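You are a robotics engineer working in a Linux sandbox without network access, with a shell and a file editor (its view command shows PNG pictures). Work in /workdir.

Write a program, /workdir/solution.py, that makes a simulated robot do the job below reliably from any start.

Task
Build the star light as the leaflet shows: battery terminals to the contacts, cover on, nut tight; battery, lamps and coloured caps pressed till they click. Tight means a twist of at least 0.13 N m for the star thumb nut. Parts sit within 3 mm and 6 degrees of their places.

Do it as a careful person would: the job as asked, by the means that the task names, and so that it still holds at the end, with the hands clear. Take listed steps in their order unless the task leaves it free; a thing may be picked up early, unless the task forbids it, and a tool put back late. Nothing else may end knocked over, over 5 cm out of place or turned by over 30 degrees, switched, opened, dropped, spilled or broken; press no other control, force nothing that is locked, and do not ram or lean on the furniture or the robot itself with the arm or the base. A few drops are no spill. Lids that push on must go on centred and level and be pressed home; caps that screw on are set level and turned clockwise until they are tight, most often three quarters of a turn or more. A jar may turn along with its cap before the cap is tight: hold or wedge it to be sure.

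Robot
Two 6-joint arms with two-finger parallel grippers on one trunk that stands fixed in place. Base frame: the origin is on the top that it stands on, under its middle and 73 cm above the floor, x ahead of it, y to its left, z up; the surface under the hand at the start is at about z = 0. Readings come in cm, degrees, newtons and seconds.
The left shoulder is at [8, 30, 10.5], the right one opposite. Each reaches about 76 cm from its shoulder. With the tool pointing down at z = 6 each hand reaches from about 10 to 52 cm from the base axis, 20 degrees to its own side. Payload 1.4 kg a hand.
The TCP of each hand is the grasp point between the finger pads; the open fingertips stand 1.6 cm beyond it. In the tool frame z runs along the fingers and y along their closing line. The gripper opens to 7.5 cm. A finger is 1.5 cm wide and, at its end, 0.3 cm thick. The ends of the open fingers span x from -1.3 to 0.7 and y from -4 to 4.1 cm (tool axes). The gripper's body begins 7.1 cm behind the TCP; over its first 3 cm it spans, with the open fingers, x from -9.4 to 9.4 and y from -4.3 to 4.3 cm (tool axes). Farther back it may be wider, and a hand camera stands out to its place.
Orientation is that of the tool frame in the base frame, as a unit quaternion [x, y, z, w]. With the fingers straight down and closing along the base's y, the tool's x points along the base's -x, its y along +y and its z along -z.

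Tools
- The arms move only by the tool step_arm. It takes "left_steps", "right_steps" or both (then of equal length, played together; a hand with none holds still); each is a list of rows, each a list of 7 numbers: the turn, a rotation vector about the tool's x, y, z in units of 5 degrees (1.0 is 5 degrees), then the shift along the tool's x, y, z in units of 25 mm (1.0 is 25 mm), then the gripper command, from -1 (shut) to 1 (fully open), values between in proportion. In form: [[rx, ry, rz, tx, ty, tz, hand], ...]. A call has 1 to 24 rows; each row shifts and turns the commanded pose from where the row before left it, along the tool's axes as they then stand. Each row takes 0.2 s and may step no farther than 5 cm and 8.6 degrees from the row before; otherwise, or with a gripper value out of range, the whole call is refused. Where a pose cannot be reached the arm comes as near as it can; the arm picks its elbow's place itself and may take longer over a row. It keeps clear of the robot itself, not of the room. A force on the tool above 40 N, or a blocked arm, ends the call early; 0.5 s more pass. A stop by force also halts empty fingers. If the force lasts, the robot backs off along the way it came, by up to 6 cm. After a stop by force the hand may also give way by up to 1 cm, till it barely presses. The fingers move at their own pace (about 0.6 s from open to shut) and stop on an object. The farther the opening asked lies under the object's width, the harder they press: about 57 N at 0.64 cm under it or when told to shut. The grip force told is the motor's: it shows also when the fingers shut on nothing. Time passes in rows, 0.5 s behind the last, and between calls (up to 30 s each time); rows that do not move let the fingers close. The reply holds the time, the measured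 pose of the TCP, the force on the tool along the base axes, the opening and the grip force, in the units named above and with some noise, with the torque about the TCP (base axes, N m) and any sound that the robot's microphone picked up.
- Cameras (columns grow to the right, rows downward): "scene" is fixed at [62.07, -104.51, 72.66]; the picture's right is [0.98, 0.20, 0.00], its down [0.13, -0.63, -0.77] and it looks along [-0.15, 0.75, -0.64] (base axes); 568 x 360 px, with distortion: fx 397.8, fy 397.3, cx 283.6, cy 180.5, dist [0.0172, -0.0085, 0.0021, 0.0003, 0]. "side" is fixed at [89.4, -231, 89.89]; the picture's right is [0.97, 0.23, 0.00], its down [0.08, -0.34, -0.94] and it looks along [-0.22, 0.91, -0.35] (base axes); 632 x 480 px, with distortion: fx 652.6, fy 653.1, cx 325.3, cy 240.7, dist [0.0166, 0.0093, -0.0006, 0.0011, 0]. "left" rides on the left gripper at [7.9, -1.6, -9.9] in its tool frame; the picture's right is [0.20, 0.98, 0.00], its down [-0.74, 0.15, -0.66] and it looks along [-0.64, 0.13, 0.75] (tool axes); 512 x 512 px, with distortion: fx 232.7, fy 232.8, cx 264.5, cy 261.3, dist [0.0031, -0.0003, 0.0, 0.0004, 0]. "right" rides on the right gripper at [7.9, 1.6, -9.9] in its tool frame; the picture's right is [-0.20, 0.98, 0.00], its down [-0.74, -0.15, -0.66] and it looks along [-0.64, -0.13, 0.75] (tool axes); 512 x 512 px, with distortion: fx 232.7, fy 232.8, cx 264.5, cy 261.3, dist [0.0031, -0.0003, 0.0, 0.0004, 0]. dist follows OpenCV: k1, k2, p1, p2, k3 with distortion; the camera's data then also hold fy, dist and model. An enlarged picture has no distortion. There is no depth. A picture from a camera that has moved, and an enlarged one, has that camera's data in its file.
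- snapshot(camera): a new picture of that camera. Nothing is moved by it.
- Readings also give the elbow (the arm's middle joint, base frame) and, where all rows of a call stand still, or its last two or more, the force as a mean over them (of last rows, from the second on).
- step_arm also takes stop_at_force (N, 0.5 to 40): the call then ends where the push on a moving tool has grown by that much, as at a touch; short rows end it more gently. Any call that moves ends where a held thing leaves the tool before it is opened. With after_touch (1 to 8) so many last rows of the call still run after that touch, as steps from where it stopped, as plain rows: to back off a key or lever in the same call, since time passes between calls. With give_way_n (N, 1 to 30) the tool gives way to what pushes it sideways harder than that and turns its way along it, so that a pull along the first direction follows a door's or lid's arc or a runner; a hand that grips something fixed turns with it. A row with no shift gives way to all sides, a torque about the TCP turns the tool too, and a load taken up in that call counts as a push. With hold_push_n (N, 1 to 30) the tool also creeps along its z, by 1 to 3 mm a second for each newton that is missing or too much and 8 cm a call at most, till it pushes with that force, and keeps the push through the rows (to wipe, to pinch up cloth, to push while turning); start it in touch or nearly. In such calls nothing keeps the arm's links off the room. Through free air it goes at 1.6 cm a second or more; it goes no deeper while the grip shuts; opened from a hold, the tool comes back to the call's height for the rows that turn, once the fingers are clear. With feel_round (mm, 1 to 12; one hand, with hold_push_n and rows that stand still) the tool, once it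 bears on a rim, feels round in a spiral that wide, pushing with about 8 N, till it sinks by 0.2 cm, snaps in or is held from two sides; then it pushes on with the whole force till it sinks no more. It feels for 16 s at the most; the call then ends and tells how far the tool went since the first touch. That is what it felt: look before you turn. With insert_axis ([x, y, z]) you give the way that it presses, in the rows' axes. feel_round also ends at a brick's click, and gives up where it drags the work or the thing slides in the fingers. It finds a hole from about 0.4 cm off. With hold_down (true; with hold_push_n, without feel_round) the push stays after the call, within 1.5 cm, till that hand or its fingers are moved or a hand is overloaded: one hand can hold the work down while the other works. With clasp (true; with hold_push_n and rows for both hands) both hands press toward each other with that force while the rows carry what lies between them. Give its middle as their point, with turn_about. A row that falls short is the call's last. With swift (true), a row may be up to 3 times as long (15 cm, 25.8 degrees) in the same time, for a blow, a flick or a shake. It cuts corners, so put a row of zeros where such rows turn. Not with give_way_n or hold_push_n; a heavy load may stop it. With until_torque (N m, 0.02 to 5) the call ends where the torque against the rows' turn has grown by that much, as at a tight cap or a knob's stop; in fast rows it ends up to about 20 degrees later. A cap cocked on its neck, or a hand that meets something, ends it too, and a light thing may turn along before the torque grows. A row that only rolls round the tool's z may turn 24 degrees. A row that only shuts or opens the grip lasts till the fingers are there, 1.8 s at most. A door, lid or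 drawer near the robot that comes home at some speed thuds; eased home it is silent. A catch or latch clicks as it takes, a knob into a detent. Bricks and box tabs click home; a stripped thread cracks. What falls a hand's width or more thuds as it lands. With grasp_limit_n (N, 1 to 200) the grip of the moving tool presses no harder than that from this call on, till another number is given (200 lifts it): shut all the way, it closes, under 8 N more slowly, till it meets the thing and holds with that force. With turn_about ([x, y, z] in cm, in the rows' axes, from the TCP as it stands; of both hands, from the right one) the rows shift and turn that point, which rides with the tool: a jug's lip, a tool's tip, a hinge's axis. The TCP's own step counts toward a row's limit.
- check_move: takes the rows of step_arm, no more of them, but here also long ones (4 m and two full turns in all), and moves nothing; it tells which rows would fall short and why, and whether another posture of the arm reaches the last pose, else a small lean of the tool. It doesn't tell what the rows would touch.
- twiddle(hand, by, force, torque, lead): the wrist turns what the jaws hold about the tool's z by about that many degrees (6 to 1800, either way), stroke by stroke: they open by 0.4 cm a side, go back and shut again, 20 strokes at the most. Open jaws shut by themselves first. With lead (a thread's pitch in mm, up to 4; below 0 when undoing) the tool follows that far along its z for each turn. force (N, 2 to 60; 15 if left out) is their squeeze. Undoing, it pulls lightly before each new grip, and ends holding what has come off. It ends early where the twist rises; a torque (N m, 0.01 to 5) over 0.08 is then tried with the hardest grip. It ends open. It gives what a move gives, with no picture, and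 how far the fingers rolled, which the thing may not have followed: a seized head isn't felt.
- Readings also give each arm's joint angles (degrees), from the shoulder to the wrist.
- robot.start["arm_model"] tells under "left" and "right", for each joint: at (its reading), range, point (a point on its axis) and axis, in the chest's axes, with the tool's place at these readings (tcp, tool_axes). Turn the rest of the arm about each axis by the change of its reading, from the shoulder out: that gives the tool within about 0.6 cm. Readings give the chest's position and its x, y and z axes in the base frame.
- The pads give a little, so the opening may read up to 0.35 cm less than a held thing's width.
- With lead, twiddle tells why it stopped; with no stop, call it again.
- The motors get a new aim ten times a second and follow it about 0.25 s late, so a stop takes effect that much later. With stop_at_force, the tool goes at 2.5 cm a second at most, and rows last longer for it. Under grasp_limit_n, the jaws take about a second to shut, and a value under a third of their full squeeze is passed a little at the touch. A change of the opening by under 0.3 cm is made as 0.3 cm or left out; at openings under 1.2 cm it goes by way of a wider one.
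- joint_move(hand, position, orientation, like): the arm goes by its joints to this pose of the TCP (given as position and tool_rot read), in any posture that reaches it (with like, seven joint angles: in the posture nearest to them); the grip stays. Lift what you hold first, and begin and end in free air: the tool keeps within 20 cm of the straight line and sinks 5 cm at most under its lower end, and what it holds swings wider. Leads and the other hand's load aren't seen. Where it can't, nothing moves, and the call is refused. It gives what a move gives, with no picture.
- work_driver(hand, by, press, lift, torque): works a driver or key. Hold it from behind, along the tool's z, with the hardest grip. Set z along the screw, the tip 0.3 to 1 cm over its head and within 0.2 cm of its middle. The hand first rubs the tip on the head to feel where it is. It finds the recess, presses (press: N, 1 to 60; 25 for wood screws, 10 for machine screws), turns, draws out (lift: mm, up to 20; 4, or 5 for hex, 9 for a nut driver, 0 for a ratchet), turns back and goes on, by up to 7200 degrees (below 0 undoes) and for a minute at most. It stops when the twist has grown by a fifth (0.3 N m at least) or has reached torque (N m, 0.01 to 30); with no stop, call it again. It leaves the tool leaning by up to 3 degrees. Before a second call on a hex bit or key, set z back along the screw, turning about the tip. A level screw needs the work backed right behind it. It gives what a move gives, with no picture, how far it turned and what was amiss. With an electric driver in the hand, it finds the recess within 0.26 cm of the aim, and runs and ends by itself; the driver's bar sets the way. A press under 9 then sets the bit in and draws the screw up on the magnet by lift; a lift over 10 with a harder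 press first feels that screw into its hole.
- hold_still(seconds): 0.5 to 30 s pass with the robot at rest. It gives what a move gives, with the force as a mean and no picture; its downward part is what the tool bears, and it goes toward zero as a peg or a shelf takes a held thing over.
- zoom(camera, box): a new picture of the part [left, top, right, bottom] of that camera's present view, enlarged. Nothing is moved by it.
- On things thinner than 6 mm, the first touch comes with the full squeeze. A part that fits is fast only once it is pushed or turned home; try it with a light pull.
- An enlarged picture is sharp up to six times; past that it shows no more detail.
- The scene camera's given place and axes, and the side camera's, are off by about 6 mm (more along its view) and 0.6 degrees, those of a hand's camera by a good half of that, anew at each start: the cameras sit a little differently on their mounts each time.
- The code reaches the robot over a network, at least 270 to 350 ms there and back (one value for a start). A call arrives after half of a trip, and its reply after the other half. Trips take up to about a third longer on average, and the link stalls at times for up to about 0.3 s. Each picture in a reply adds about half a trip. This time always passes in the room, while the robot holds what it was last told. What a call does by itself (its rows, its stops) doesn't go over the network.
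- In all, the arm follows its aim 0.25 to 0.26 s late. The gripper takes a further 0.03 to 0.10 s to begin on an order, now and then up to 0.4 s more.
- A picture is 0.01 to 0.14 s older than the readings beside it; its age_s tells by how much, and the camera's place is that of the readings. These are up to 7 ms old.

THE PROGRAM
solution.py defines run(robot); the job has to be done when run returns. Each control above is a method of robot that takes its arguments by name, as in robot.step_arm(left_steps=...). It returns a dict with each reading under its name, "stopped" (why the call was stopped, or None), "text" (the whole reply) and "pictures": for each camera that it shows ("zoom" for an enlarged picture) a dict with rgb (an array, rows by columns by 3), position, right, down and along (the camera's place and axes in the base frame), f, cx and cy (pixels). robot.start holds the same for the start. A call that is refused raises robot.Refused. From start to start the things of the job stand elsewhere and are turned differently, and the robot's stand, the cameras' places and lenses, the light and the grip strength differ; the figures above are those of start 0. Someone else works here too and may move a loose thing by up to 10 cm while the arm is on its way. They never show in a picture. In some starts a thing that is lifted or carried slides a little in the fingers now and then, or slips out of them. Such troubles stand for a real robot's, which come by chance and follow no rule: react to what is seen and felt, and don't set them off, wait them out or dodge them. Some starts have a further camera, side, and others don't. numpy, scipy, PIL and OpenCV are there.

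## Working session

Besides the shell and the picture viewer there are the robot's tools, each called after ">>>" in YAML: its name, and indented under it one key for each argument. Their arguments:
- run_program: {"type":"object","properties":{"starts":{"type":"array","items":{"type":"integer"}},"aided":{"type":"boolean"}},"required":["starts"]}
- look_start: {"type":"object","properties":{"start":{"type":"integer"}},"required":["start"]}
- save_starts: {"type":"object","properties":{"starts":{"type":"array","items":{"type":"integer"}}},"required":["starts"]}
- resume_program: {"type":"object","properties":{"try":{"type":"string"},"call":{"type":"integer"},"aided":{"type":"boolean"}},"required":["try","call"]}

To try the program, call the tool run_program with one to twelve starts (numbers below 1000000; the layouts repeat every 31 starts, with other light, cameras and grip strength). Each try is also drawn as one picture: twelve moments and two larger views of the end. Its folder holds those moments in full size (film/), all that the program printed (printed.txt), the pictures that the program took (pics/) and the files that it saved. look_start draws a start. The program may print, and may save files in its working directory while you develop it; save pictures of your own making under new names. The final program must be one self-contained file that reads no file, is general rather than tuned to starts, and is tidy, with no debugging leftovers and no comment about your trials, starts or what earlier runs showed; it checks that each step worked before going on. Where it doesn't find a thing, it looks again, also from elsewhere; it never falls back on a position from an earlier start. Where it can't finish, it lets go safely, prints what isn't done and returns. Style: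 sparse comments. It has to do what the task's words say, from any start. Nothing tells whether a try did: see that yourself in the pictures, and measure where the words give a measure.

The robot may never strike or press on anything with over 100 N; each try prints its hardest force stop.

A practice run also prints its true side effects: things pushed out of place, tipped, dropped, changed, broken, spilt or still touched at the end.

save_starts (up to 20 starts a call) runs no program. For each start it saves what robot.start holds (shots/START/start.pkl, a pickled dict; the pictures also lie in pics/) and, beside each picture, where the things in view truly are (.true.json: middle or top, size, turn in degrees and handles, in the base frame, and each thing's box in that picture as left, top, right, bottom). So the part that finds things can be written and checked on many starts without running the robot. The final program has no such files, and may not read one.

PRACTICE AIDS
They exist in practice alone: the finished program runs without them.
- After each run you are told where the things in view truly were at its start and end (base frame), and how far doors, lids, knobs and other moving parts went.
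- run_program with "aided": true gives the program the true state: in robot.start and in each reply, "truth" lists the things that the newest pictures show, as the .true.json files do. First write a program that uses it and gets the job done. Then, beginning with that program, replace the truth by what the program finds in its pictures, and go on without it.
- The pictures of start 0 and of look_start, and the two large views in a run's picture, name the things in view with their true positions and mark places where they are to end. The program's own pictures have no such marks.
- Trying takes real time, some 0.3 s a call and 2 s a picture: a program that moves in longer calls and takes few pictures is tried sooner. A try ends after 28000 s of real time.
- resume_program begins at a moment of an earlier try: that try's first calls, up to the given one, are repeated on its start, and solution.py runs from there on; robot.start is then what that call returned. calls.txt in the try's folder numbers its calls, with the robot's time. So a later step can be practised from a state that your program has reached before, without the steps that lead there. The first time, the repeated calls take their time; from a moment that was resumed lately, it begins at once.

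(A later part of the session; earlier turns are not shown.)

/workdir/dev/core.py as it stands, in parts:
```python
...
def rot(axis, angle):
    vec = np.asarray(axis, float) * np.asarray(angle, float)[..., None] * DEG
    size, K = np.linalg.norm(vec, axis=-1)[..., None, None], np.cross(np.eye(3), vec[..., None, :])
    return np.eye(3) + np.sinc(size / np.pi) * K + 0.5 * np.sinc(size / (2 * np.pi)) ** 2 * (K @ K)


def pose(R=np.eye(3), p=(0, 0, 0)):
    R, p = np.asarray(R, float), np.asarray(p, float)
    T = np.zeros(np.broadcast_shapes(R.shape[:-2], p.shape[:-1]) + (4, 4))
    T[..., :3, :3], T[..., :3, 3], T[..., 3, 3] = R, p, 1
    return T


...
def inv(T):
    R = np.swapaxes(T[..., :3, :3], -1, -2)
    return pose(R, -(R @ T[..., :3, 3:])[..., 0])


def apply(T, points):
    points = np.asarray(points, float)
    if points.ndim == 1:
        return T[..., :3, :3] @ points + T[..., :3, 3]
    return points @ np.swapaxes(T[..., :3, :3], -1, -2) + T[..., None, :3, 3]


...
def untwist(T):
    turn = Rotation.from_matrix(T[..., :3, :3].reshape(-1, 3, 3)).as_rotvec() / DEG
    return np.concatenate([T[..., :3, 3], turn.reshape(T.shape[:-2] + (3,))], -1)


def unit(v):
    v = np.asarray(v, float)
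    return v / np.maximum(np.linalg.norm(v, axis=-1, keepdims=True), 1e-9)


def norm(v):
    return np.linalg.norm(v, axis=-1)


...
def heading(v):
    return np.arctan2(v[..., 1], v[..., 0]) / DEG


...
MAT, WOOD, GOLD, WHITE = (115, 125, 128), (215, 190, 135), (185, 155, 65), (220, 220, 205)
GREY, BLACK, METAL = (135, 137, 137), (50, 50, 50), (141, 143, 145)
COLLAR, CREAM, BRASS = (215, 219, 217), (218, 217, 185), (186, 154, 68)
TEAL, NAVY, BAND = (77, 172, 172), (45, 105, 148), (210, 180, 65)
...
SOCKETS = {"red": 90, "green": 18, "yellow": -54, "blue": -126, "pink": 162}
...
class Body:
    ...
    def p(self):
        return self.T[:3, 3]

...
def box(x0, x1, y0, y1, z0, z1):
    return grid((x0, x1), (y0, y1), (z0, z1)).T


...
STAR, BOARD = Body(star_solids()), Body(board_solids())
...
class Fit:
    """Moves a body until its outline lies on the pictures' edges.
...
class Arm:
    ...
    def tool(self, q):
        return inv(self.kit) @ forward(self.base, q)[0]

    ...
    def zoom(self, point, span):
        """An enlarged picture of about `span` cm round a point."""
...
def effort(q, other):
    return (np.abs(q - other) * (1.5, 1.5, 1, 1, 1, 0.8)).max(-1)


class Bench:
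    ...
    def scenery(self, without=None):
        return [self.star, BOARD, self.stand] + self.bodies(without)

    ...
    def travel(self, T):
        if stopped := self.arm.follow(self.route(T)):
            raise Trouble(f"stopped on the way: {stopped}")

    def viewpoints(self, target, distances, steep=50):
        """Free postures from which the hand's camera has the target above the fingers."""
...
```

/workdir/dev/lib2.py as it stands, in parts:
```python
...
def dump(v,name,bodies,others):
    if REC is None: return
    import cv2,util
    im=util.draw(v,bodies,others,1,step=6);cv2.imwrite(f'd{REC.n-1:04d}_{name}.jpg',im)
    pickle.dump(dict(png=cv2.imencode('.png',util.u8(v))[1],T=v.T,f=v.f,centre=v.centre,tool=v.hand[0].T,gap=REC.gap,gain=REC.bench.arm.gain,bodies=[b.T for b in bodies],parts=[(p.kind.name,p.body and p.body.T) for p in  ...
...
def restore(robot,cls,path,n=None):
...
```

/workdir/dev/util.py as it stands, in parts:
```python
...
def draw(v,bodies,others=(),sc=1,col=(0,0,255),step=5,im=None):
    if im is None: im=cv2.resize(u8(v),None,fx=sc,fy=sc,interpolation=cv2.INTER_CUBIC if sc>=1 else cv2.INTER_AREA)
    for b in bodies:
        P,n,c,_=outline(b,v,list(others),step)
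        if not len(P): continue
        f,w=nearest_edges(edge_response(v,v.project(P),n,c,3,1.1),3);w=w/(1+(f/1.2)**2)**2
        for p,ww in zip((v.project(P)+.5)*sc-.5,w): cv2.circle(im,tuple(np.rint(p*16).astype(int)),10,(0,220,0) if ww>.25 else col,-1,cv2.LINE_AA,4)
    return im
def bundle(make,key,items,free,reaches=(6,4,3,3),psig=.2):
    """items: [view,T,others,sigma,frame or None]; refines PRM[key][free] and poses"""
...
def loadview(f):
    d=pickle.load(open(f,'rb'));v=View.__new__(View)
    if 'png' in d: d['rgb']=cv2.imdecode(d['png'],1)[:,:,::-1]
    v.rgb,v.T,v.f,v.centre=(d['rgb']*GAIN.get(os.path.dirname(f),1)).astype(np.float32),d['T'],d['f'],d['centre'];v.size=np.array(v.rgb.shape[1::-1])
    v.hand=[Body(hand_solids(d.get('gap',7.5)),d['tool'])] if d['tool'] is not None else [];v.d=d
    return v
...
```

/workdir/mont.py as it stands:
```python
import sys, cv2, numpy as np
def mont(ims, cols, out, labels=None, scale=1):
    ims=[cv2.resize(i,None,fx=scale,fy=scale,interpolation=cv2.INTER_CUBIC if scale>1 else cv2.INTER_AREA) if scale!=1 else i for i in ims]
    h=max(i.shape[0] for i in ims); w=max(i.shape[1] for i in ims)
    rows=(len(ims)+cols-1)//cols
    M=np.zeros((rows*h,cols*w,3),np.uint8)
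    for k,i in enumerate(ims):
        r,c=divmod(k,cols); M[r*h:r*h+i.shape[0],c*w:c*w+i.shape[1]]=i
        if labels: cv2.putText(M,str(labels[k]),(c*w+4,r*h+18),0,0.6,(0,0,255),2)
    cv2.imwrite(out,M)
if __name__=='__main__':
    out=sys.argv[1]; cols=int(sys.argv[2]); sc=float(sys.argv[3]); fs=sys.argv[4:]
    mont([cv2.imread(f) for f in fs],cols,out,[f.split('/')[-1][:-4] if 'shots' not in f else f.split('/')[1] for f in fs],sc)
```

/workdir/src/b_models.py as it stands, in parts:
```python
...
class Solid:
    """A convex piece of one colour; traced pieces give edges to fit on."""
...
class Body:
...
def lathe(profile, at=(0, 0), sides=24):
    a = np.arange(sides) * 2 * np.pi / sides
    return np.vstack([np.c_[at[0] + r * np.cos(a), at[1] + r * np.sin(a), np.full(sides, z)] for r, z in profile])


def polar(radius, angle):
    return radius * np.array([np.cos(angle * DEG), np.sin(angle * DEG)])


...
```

```bash
cd /workdir && ./L 018_start7 "confirm" 330 | grep -v "lower " | head -90;  python3 mont.py m.png 6 0.55 runs/018_start7/d*.jpg
```

```text
[249 479s] confirm lamp [(0.56), (0.58)] 0.53 [-0.01 0.12 -0.09 0.5 0.37 0.04] [-38.23 -11.23 0.78] [-1. 0. -0.]
[249 479s] plan lamp 9.3 open 2.56 width 1.56 False tool z [-0.19 -0.24 -0.95] y [-0.98 0.08 0.17] [-0.07 -0.12 -0.05 -0.11 -0.45 0.41]
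[253 490s] at grip [-0.06 0.07 -0.02] [-0.1 -0.53 0.54] [ 0.4 -0.9 1. ]
[254 491s] closed 1.46 1.56 22.2 [-0.1 0.17 -0.14]
[256 493s] in hand lamp 0.41 0.31 [-0.05 0.39 0.05 22.81 -0.31 6.4 ] at [-0.06 -0.12 1.26] 1.44
[256 493s] set down lamp 1.5 [-22. 3. 1.78] [-1. 0. 0.] [-0.24 -0.08 -0.97]
[264 506s] confirm lamp [(0.61), (0.65)] 0.63 [ 0.04 -0.54 0.35 -2.09 -1.01 -0.01] [-22.51 3.39 1.64] [-1. -0. 0.02]
[264 506s] plan lamp 1.3 open 3.16 width 1.56 True tool z [ 0.7 0.28 -0.66] y [-0.38 0.93 0. ] [ 0.35 0.51 -0.22 -1.53 -3.99 -1.43]
[268 514s] lower+ [0. 0.07 0.47] [-0.4 -0.37 0.75]
[269 515s] lower+ [-0.09 -0. 0.42] [-0.51 -0.35 0.8 ]
[270 516s] lower+ [0.01 0.05 0.43] [-0.36 -0.36 0.85]
[271 517s] at grip [ 0.05 -0.11 0.09] [-0.25 -0.43 0.83] [ 0.3 -0.6 1. ]
[272 519s] closed 1.4 1.56 22.0 [ 0.05 -0.04 -0.01]
[274 521s] in hand lamp 0.42 0.31 [ -0.01 0.18 0.15 10.1 -0.14 -17.86] at [-0.03 -0.05 1.41] 1.4
[277 528s] in hand lamp 0.57 0.42 [-0.05 -0.04 0.21 7.38 2.84 0.98] at [ 0.02 -0.2 1.48] 1.4
[280 531s] in hand lamp 0.62 0.48 [-0.02 0.01 0.01 0.33 1.24 0.11] at [ 0.03 -0.2 1.49] 1.4
[282 531s] sight 0.83 643 [ 0.02 0.25 -0.03 0.01 -0.13 0.52] [-0. -0.01 -0.02 0.08 -0.05 -0. ]
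[282 531s] tool z [-0.27 0.53 -0.81] q [ -8.37 1.16 134.33 38.08 54.59 91.09]
[285 536s] lower+ [-0.04 -0.06 1.3 ] [-0.22 -0.18 -0.83]
[286 537s] lower+ [-0.06 -0.1 1.28] [-0.22 -0.18 -0.83]
[288 537s] CHECKPOINT lamp above
[289 539s] down 0.9 miss [-0.16 -0.17 1.07] rot [-0.07 -0.19 -0.78] F [-0.9 -0.1 1.7] w 1.4
[290 540s] down 0.6 miss [-0.21 0.02 0.81] rot [ 0.31 0.51 -0.45] F [-1.5 0.2 2.5] w 1.4
[291 541s] down 0.3 miss [-0.16 -0. 0.37] rot [ 0.55 0.65 -0.11] F [-0.2 0.8 4.3] w 1.4
[292 542s] down 0 miss [-0.16 0.01 0.13] rot [0.85 1.27 0.2 ] F [-1.9 -1.3 6.1] w 1.4
[293 543s] down -0.3 miss [-0.25 0.1 -0.01] rot [ 0.39 1.26 -0.28] F [-1.2 -5.2 9.1] w 1.4
[294 545s] push 10 miss [-0.25 0.14 -0.04] rot [ 0.27 1.46 -0.39] F [-3.2 -5. 11. ] w 1.4
[294 545s] R {'stopped': None, 'mean force': [-3.69, -6.09, 11.64], 'torque': [0.0, 0.13, 0.02], 'grip_width': 1.4, 'grasp_force': 21.9, 'joint angles': [-8.4, 1.7, 0.0, 134.4, 37.9, 52.1, 88.6], "right joints allow a turn about the tool's z of": [20.0, -220.0]}
[295 547s] SOUND heard snap
[295 547s] push 20 miss [-0.36 0.23 -0.26] rot [0.42 3.05 0.62] F [ -6.7 -15.8 18.4] w 1.44
[295 547s] R {'stopped': None, 'mean force': [-6.25, -13.9, 19.65], 'torque': [-0.04, 0.29, 0.1], 'grip_width': 1.44, 'grasp_force': 23.3, 'joint angles': [-8.9, 2.6, 0.0, 135.1, 36.7, 50.5, 88.9], "right joints allow a turn about the tool's z of": [20.0, -220.0], 'heard': 'snap'}
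[296 547s] TRUTH [('h-in lamp', [33.9, -19.5, 4.2], -114.0, 2), ('ight case', [43.7, -17.0, 3.3], -45.0, 0)]
[301 551s] TRUTH [('h-in lamp', [33.9, -19.5, 4.2], -114.0, 0), ('ight case', [43.7, -17.0, 3.3], -45.0, 0)]
[301 551s] CHECKPOINT lamp done
[304 555s] confirm lamp [(0.78), (0.77)] 0.78 [-0. -0.05 -0.05 0.53 0.54 -0.02] [-20.14 -9.02 1.67] [-1. -0. -0.01]
[304 555s] plan lamp 6.3 open 3.16 width 1.56 False tool z [-0.24 0.06 -0.97] y [0.25 0.97 0. ] [-0.03 0.05 -0.01 -0.13 -0.54 0.52]
[308 563s] at grip [-0.06 0.02 -0.03] [ 0.8 -0.39 -0.39] [-1.2 -0.2 0.9]
[309 565s] closed 1.4 1.56 20.5 [-0. -0.04 -0.2 ]
[311 567s] in hand lamp 0.44 0.48 [ 0.19 -0.08 -0.17 0.68 0.09 -2.06] at [ 0.04 -0.08 0.91] 1.4
```

View /workdir/m.png

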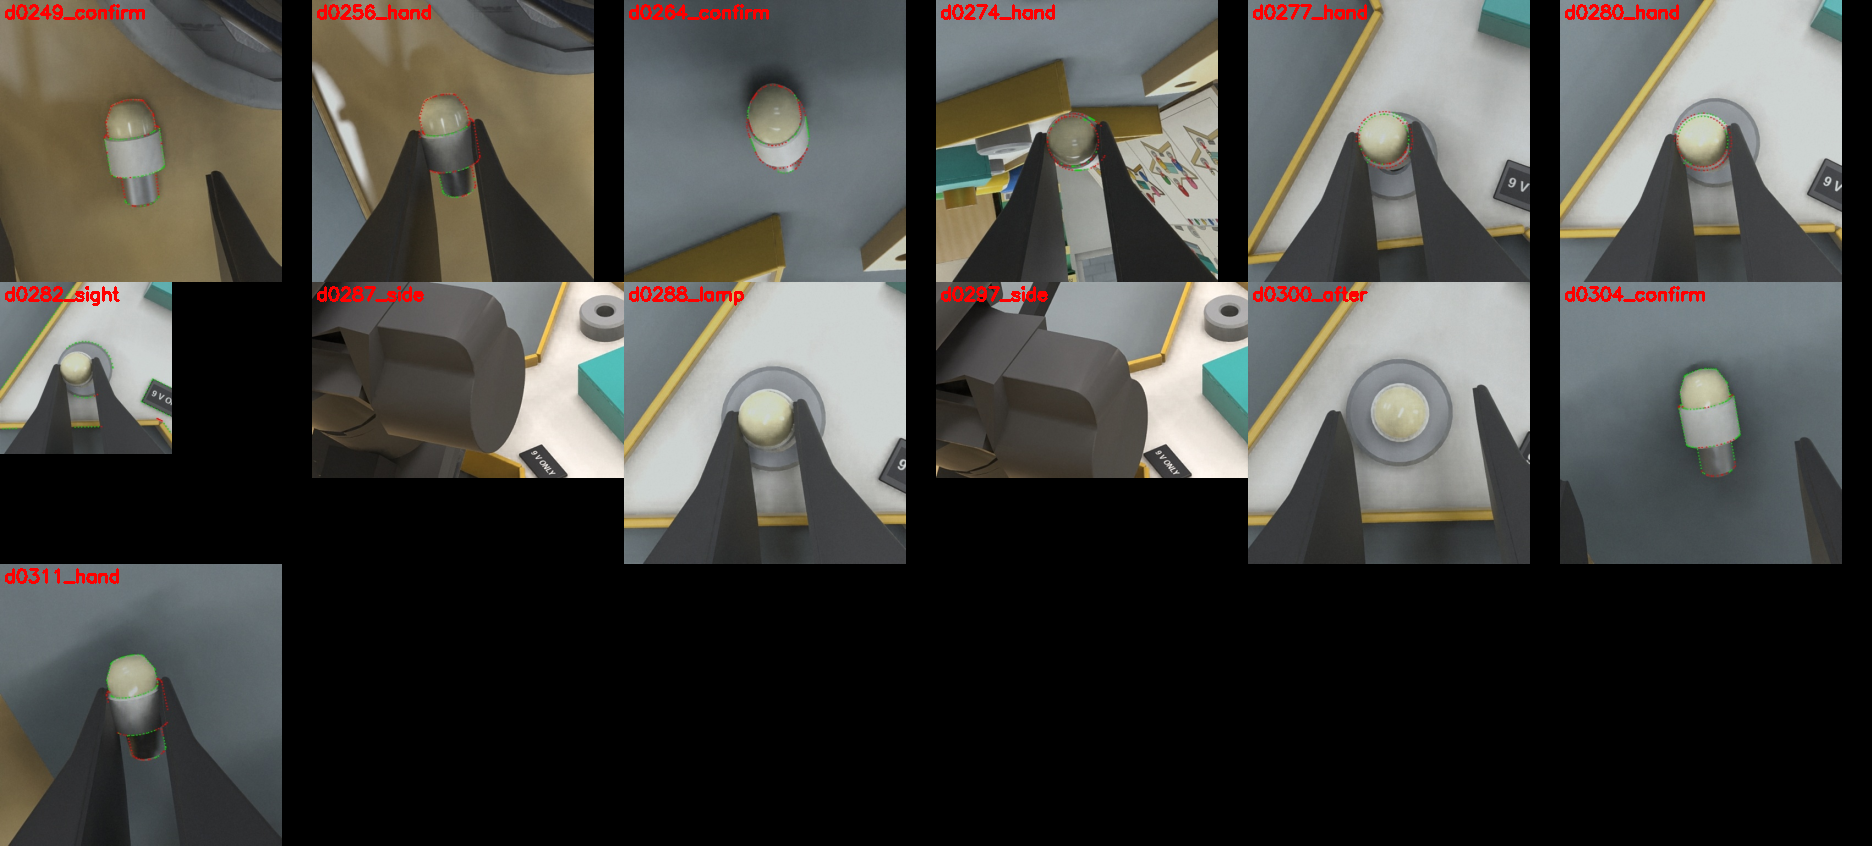

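```bash
cd /workdir && cat > solution.py <<'EOF'
import sys; sys.path.insert(0,'/workdir/dev')
from exp import *
def run(robot):
    b=restore(robot,Fitter,'/workdir/runs/018_start7/cp301.pkl');arm=b.arm
    lamp=b.parts[3].body.p;arm.opening=7.5
    ch=b.viewpoints(lamp/2+Z*2,(17,21),steep=25);taken=[]
    for _ in range(8):
        nov=np.min([norm(ch-q) for q in taken],0) if taken else 0
        q=ch[np.argmax(nov-.3*effort(ch,arm.q))];taken.append(q);b.travel(arm.tool(q))
        bs=[b.star]+[p.body for p in b.parts if p.fitted]
        dump(arm.zoom(lamp/2+Z*2,18),'wide',bs,b.scenery());dump(arm.zoom(lamp,6),'lamp',bs,b.scenery())
EOF
```

```text
(no output)
```

>>> resume_program:
  try: "018_start7"
  call: 301

```text
start 7: the program ran to its end; ended at 591 s after 25 calls; force stops 0; side effects: none; picture: runs/019_start7/film.png
truly, at the start (base frame, cm): star battery cover middle [20.0, 7.6, 2.0], turned -64.0 degrees; block battery middle [22.5, -4.2, 1.8], turned 49.0 degrees; star thumb nut middle [17.4, -12.6, 1.6], turned 95.0 degrees; push-in lamp middle [7.4, 0.8, 0.8], turned -49.0 degrees; red lamp cap middle [63.1, -45.4, 2.8], turned 158.0 degrees; push-in lamp middle [12.2, -8.4, 1.7], turned 126.0 degrees; green lamp cap middle [55.3, -33.3, 2.8], turned 83.0 degrees; push-in lamp middle [17.1, -3.8, 1.7], turned 59.0 degrees; yellow lamp cap middle [63.4, -32.8, 2.8], turned 121.0 degrees; push-in lamp middle [21.8, -10.5, 1.7], turned 30.0 degrees; blue lamp cap middle [70.9, -34.8, 2.8], turned 175.0 degrees; push-in lamp middle [26.1, 9.0, 1.7], turned -45.0 degrees; pink lamp cap middle [53.1, -43.2, 2.8], turned 29.0 degrees; star light case middle [43.6, -17.2, 3.3], turned -45.0 degrees; star light kit board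 middle [43.3, -17.5, 1.1], turned -45.0 degrees; kraft party bag middle [46.3, 19.4, 5.9]
truly, at the end (base frame, cm): star battery cover middle [42.7, -18.0, 3.6], turned -45.0 degrees; star thumb nut middle [44.6, -20.0, 5.5], turned -160.0 degrees; push-in lamp middle [33.9, -19.5, 4.2], turned -114.0 degrees; red lamp cap middle [63.1, -45.4, 2.8], turned 157.0 degrees; push-in lamp middle [12.2, -8.4, 1.7], turned 126.0 degrees; green lamp cap middle [55.3, -33.2, 2.8], turned 83.0 degrees; push-in lamp middle [17.1, -3.8, 1.7], turned 59.0 degrees; yellow lamp cap middle [63.4, -32.8, 2.8], turned 121.0 degrees; push-in lamp middle [21.8, -10.5, 1.7], turned 30.0 degrees; blue lamp cap middle [70.9, -34.8, 2.8], turned 175.0 degrees; push-in lamp middle [26.1, 9.0, 1.7], turned -45.0 degrees; pink lamp cap middle [53.1, -43.1, 2.8], turned 29.0 degrees; star light case middle [43.7, -17.0, 3.3], turned -45.0 degrees; star light kit board middle [43.3, -17.4, 1.1], turned -45.0 degrees; favour box middle [10.5, 58.1, 3.3], turned 50.0 degrees; favour jar lid middle [57.6, 8.1, 8.1], turned 135.0 degrees
truly, parts that move: car drawer slides from 0 (shut) to 375 (open) mm: 0 at the start, 0 to 0 on the way, 0 at the end
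```

```bash
cd /workdir && python3 mont.py m.png 4 0.9 $(ls runs/019_start7/d*.jpg | head -12)
```

```text
(no output)
```

View /workdir/m.png

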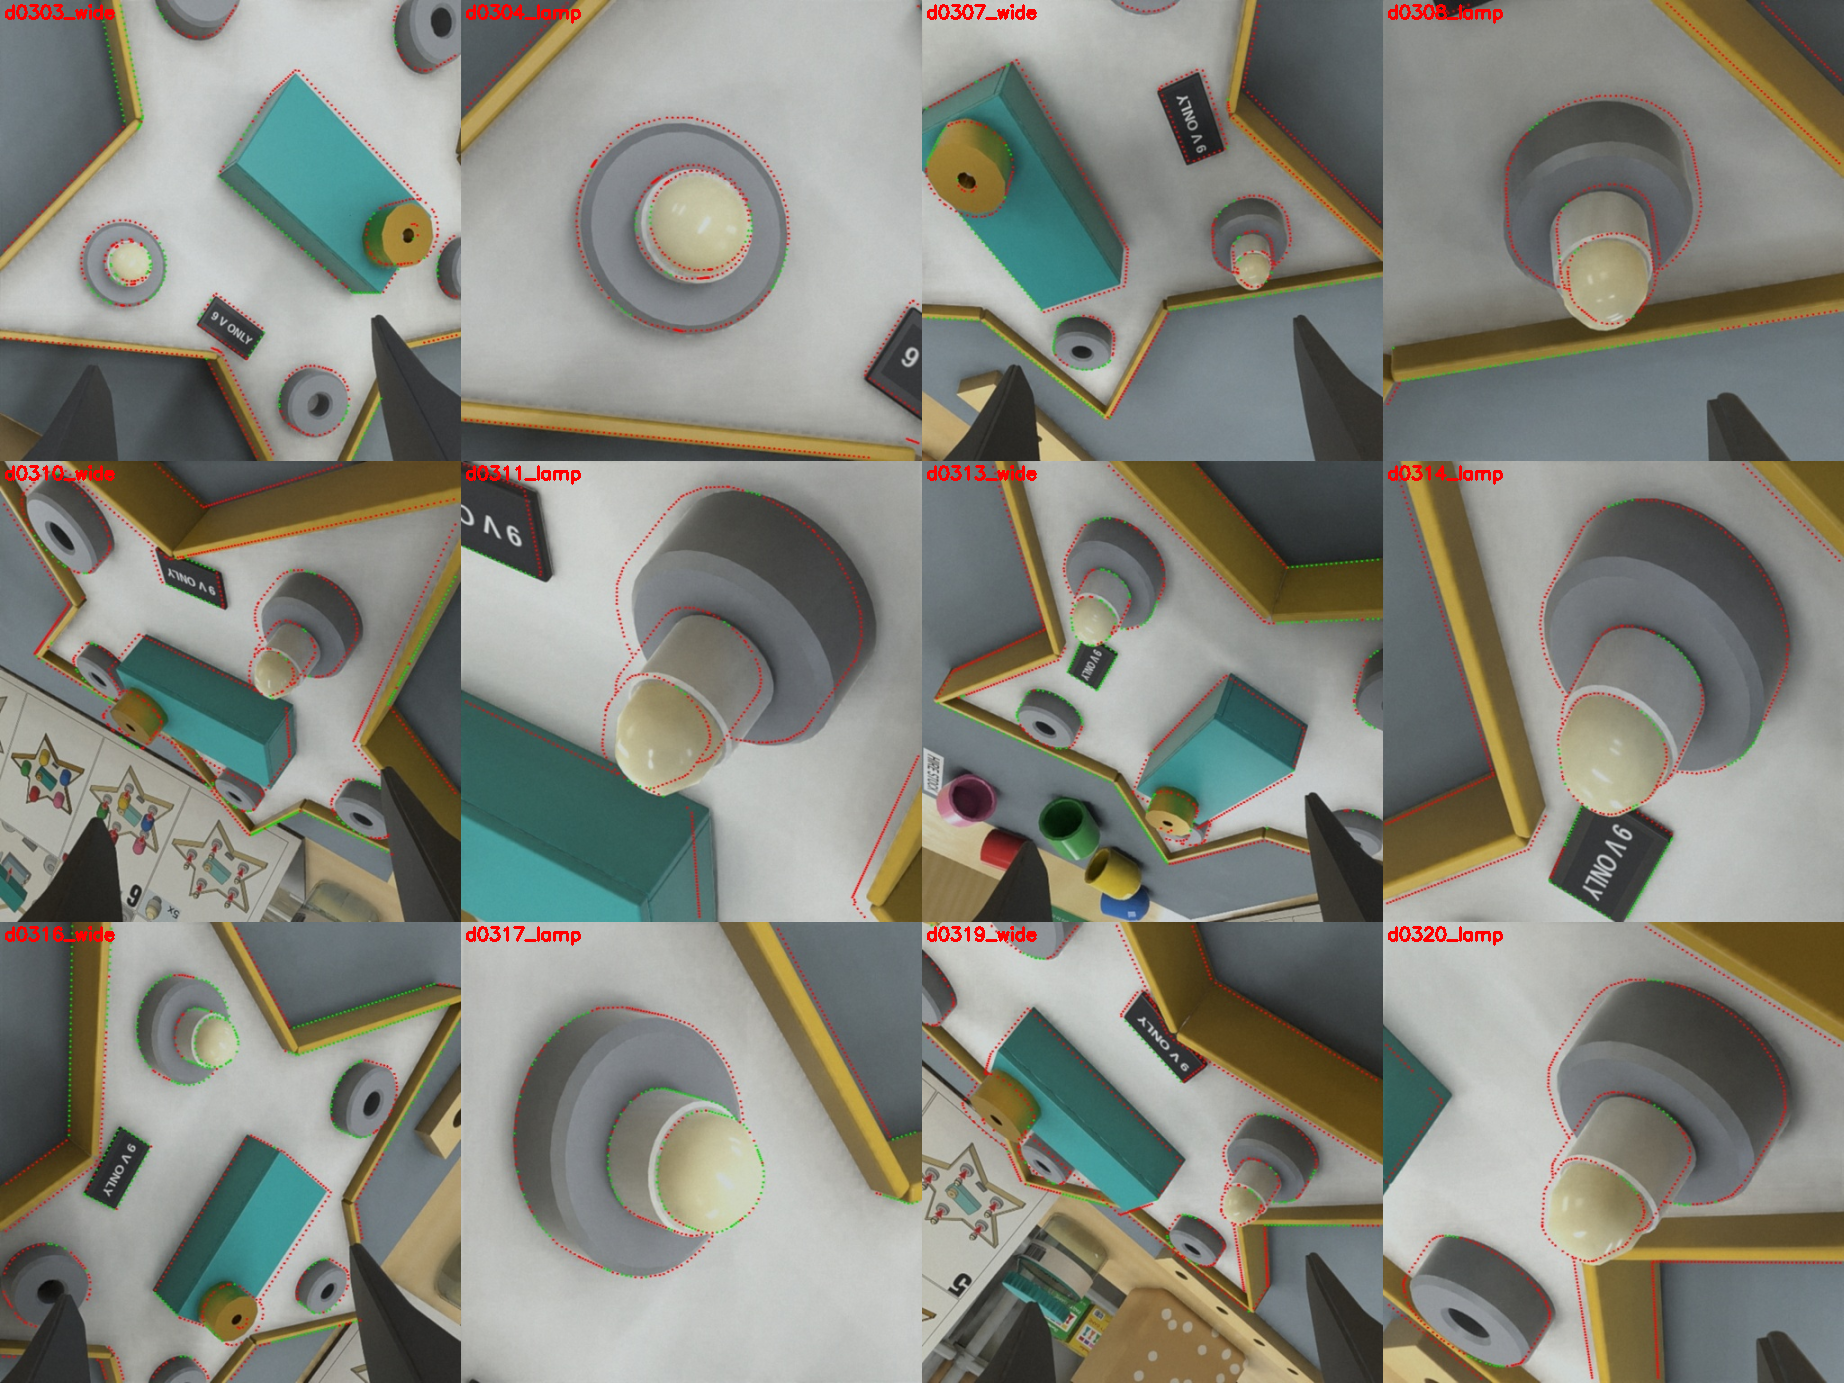

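```bash
cd /workdir && export OMP_NUM_THREADS=1 && cat > dev/t24.py <<'EOF'
from util import *
fs=sorted(glob.glob('/workdir/runs/019_start7/d*.pkl'));views=[loadview(f) for f in fs]
S=views[0].d['bodies'][0];L=inv(S)@views[0].d['bodies'][-1];lx,ly=L[:2,3]
names='floor walltop socktop sockr Rout Rin ring wallt cx cy cz cyaw nutz lampz colr coltop d1 d2 d3 top labely labelz sockch'.split()
core.PRM={'s':np.array([2.35,3.02,3.52,1.566,15.85,7.93,8.83,.154,0,0,3.5,0,5.35,4.02,.78,.55,.67,.6,.42,1.45,0,.1,.15])}
def make():
    g=dict(zip(names,core.PRM['s']))
    rim=[polar(g['Rin'] if k%2 else g['Rout'],90+36*k) for k in range(10)];so=[]
    for k,a in enumerate(rim):
        b=rim[k-1];n=g['wallt']*unit((b-a)[::-1]*(1,-1))
        so.append(Solid([(*(e+s*n),z) for e in (a,b) for s in (1,-1) for z in (.9,g['walltop'])],GOLD))
        if k%2==0: so.append(Solid([(*e,z) for e in (a,b,rim[k+1],(0,0)) for z in (.9,g['floor'])],WHITE,False))
    for an in SOCKETS.values(): so.append(Solid(lathe([(g['sockr'],g['floor']),(g['sockr'],g['socktop']-g['sockch']),(g['sockr']-g['sockch'],g['socktop'])],polar(g['ring'],an)),GREY))
    so.append(Solid(box(-1.4,1.4,-7.32+g['labely'],-5.83+g['labely'],g['floor'],g['floor']+g['labelz']),BLACK))
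    so.append(Solid(apply(pose(rot(Z,g['cyaw']*5),(g['cx'],g['cy'],g['cz'])),box(-4,4,-2,2,-1.15,1.15)),TEAL))
    so.append(Solid(lathe([(1.178,g['nutz']-.7),(1.178,g['nutz']+.7)],(2.8,0)),BRASS))
    at=polar(g['ring'],heading(L[:2,3]));z=g['lampz']
    so.append(Solid(lathe([(g['colr'],z-.5),(g['colr'],z+g['coltop'])],at),COLLAR))
    so.append(Solid(lathe([(g['d1'],z+g['coltop']),(g['d1'],z+.75),(g['d2'],z+1.05),(g['d3'],z+1.3),(.12,z+g['top'])],at),CREAM))
    return so
items=[]
for i,v in enumerate(views):
    B=Body(make(),S)
    f=Fit(B,[views[i//2*2]],[BOARD],[.3,.3,.3,.5,.5,.5],reaches=(16,10,6,4));T=f.T
    if i%2: T=Fit(B.at(T),[v],[BOARD],[.1,.1,.1,.1,.1,.1],pose(p=apply(S,L[:3,3])),reaches=(10,6,4)).T
    items.append([v,T,[BOARD],[.3,.3,.3,.5,.5,.5] ,None])
bundle(make,'s',items,[i for i,n in enumerate(names) if n not in('Rout',)],reaches=(8,6,4,3,3))
print({n:round(x,2) for n,x in zip(names,core.PRM['s'].tolist())})
print(np.array([untwist(inv(S)@it[1]) for it in items[::2]]))
mont([draw(it[0],[Body(make(),it[1])],[BOARD]) for it in items[2:10]],4,'/workdir/m.png',scale=.9)
EOF
cd dev && python3 t24.py
```

```text
s [2.39, 3.063, 3.634, 1.546, 15.85, 7.925, 8.839, 0.14, -0.002, 0.14, 3.56, 0.003, 5.405, 4.158, 0.786, 0.56, 0.678, 0.611, 0.49, 1.449, -0.002, 0.173, 0.173] support 0.67
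{'floor': 2.39, 'walltop': 3.06, 'socktop': 3.63, 'sockr': 1.55, 'Rout': 15.85, 'Rin': 7.93, 'ring': 8.84, 'wallt': 0.14, 'cx': -0.0, 'cy': 0.14, 'cz': 3.56, 'cyaw': 0.0, 'nutz': 5.41, 'lampz': 4.16, 'colr': 0.79, 'coltop': 0.56, 'd1': 0.68, 'd2': 0.61, 'd3': 0.49, 'top': 1.45, 'labely': -0.0, 'labelz': 0.17, 'sockch': 0.17}
[[ 0.08 -0.09 -0.09 -0.16  0.12 -0.32]
 [-0.09  0.13 -0.15 -0.16  0.19 -0.02]
 [-0.15  0.05 -0.14  0.02 -0.01 -0.15]
 [ 0.06 -0.01 -0.14 -0.28 -0.12 -0.43]
 [ 0.02 -0.01 -0.15 -0.02  0.2  -0.23]
 [-0.1   0.01 -0.15 -0.05 -0.03  0.09]
 [ 0.03 -0.1  -0.16  0.05  0.08 -0.35]
 [-0.13  0.06 -0.11 -0.53  0.07  0.01]]
```

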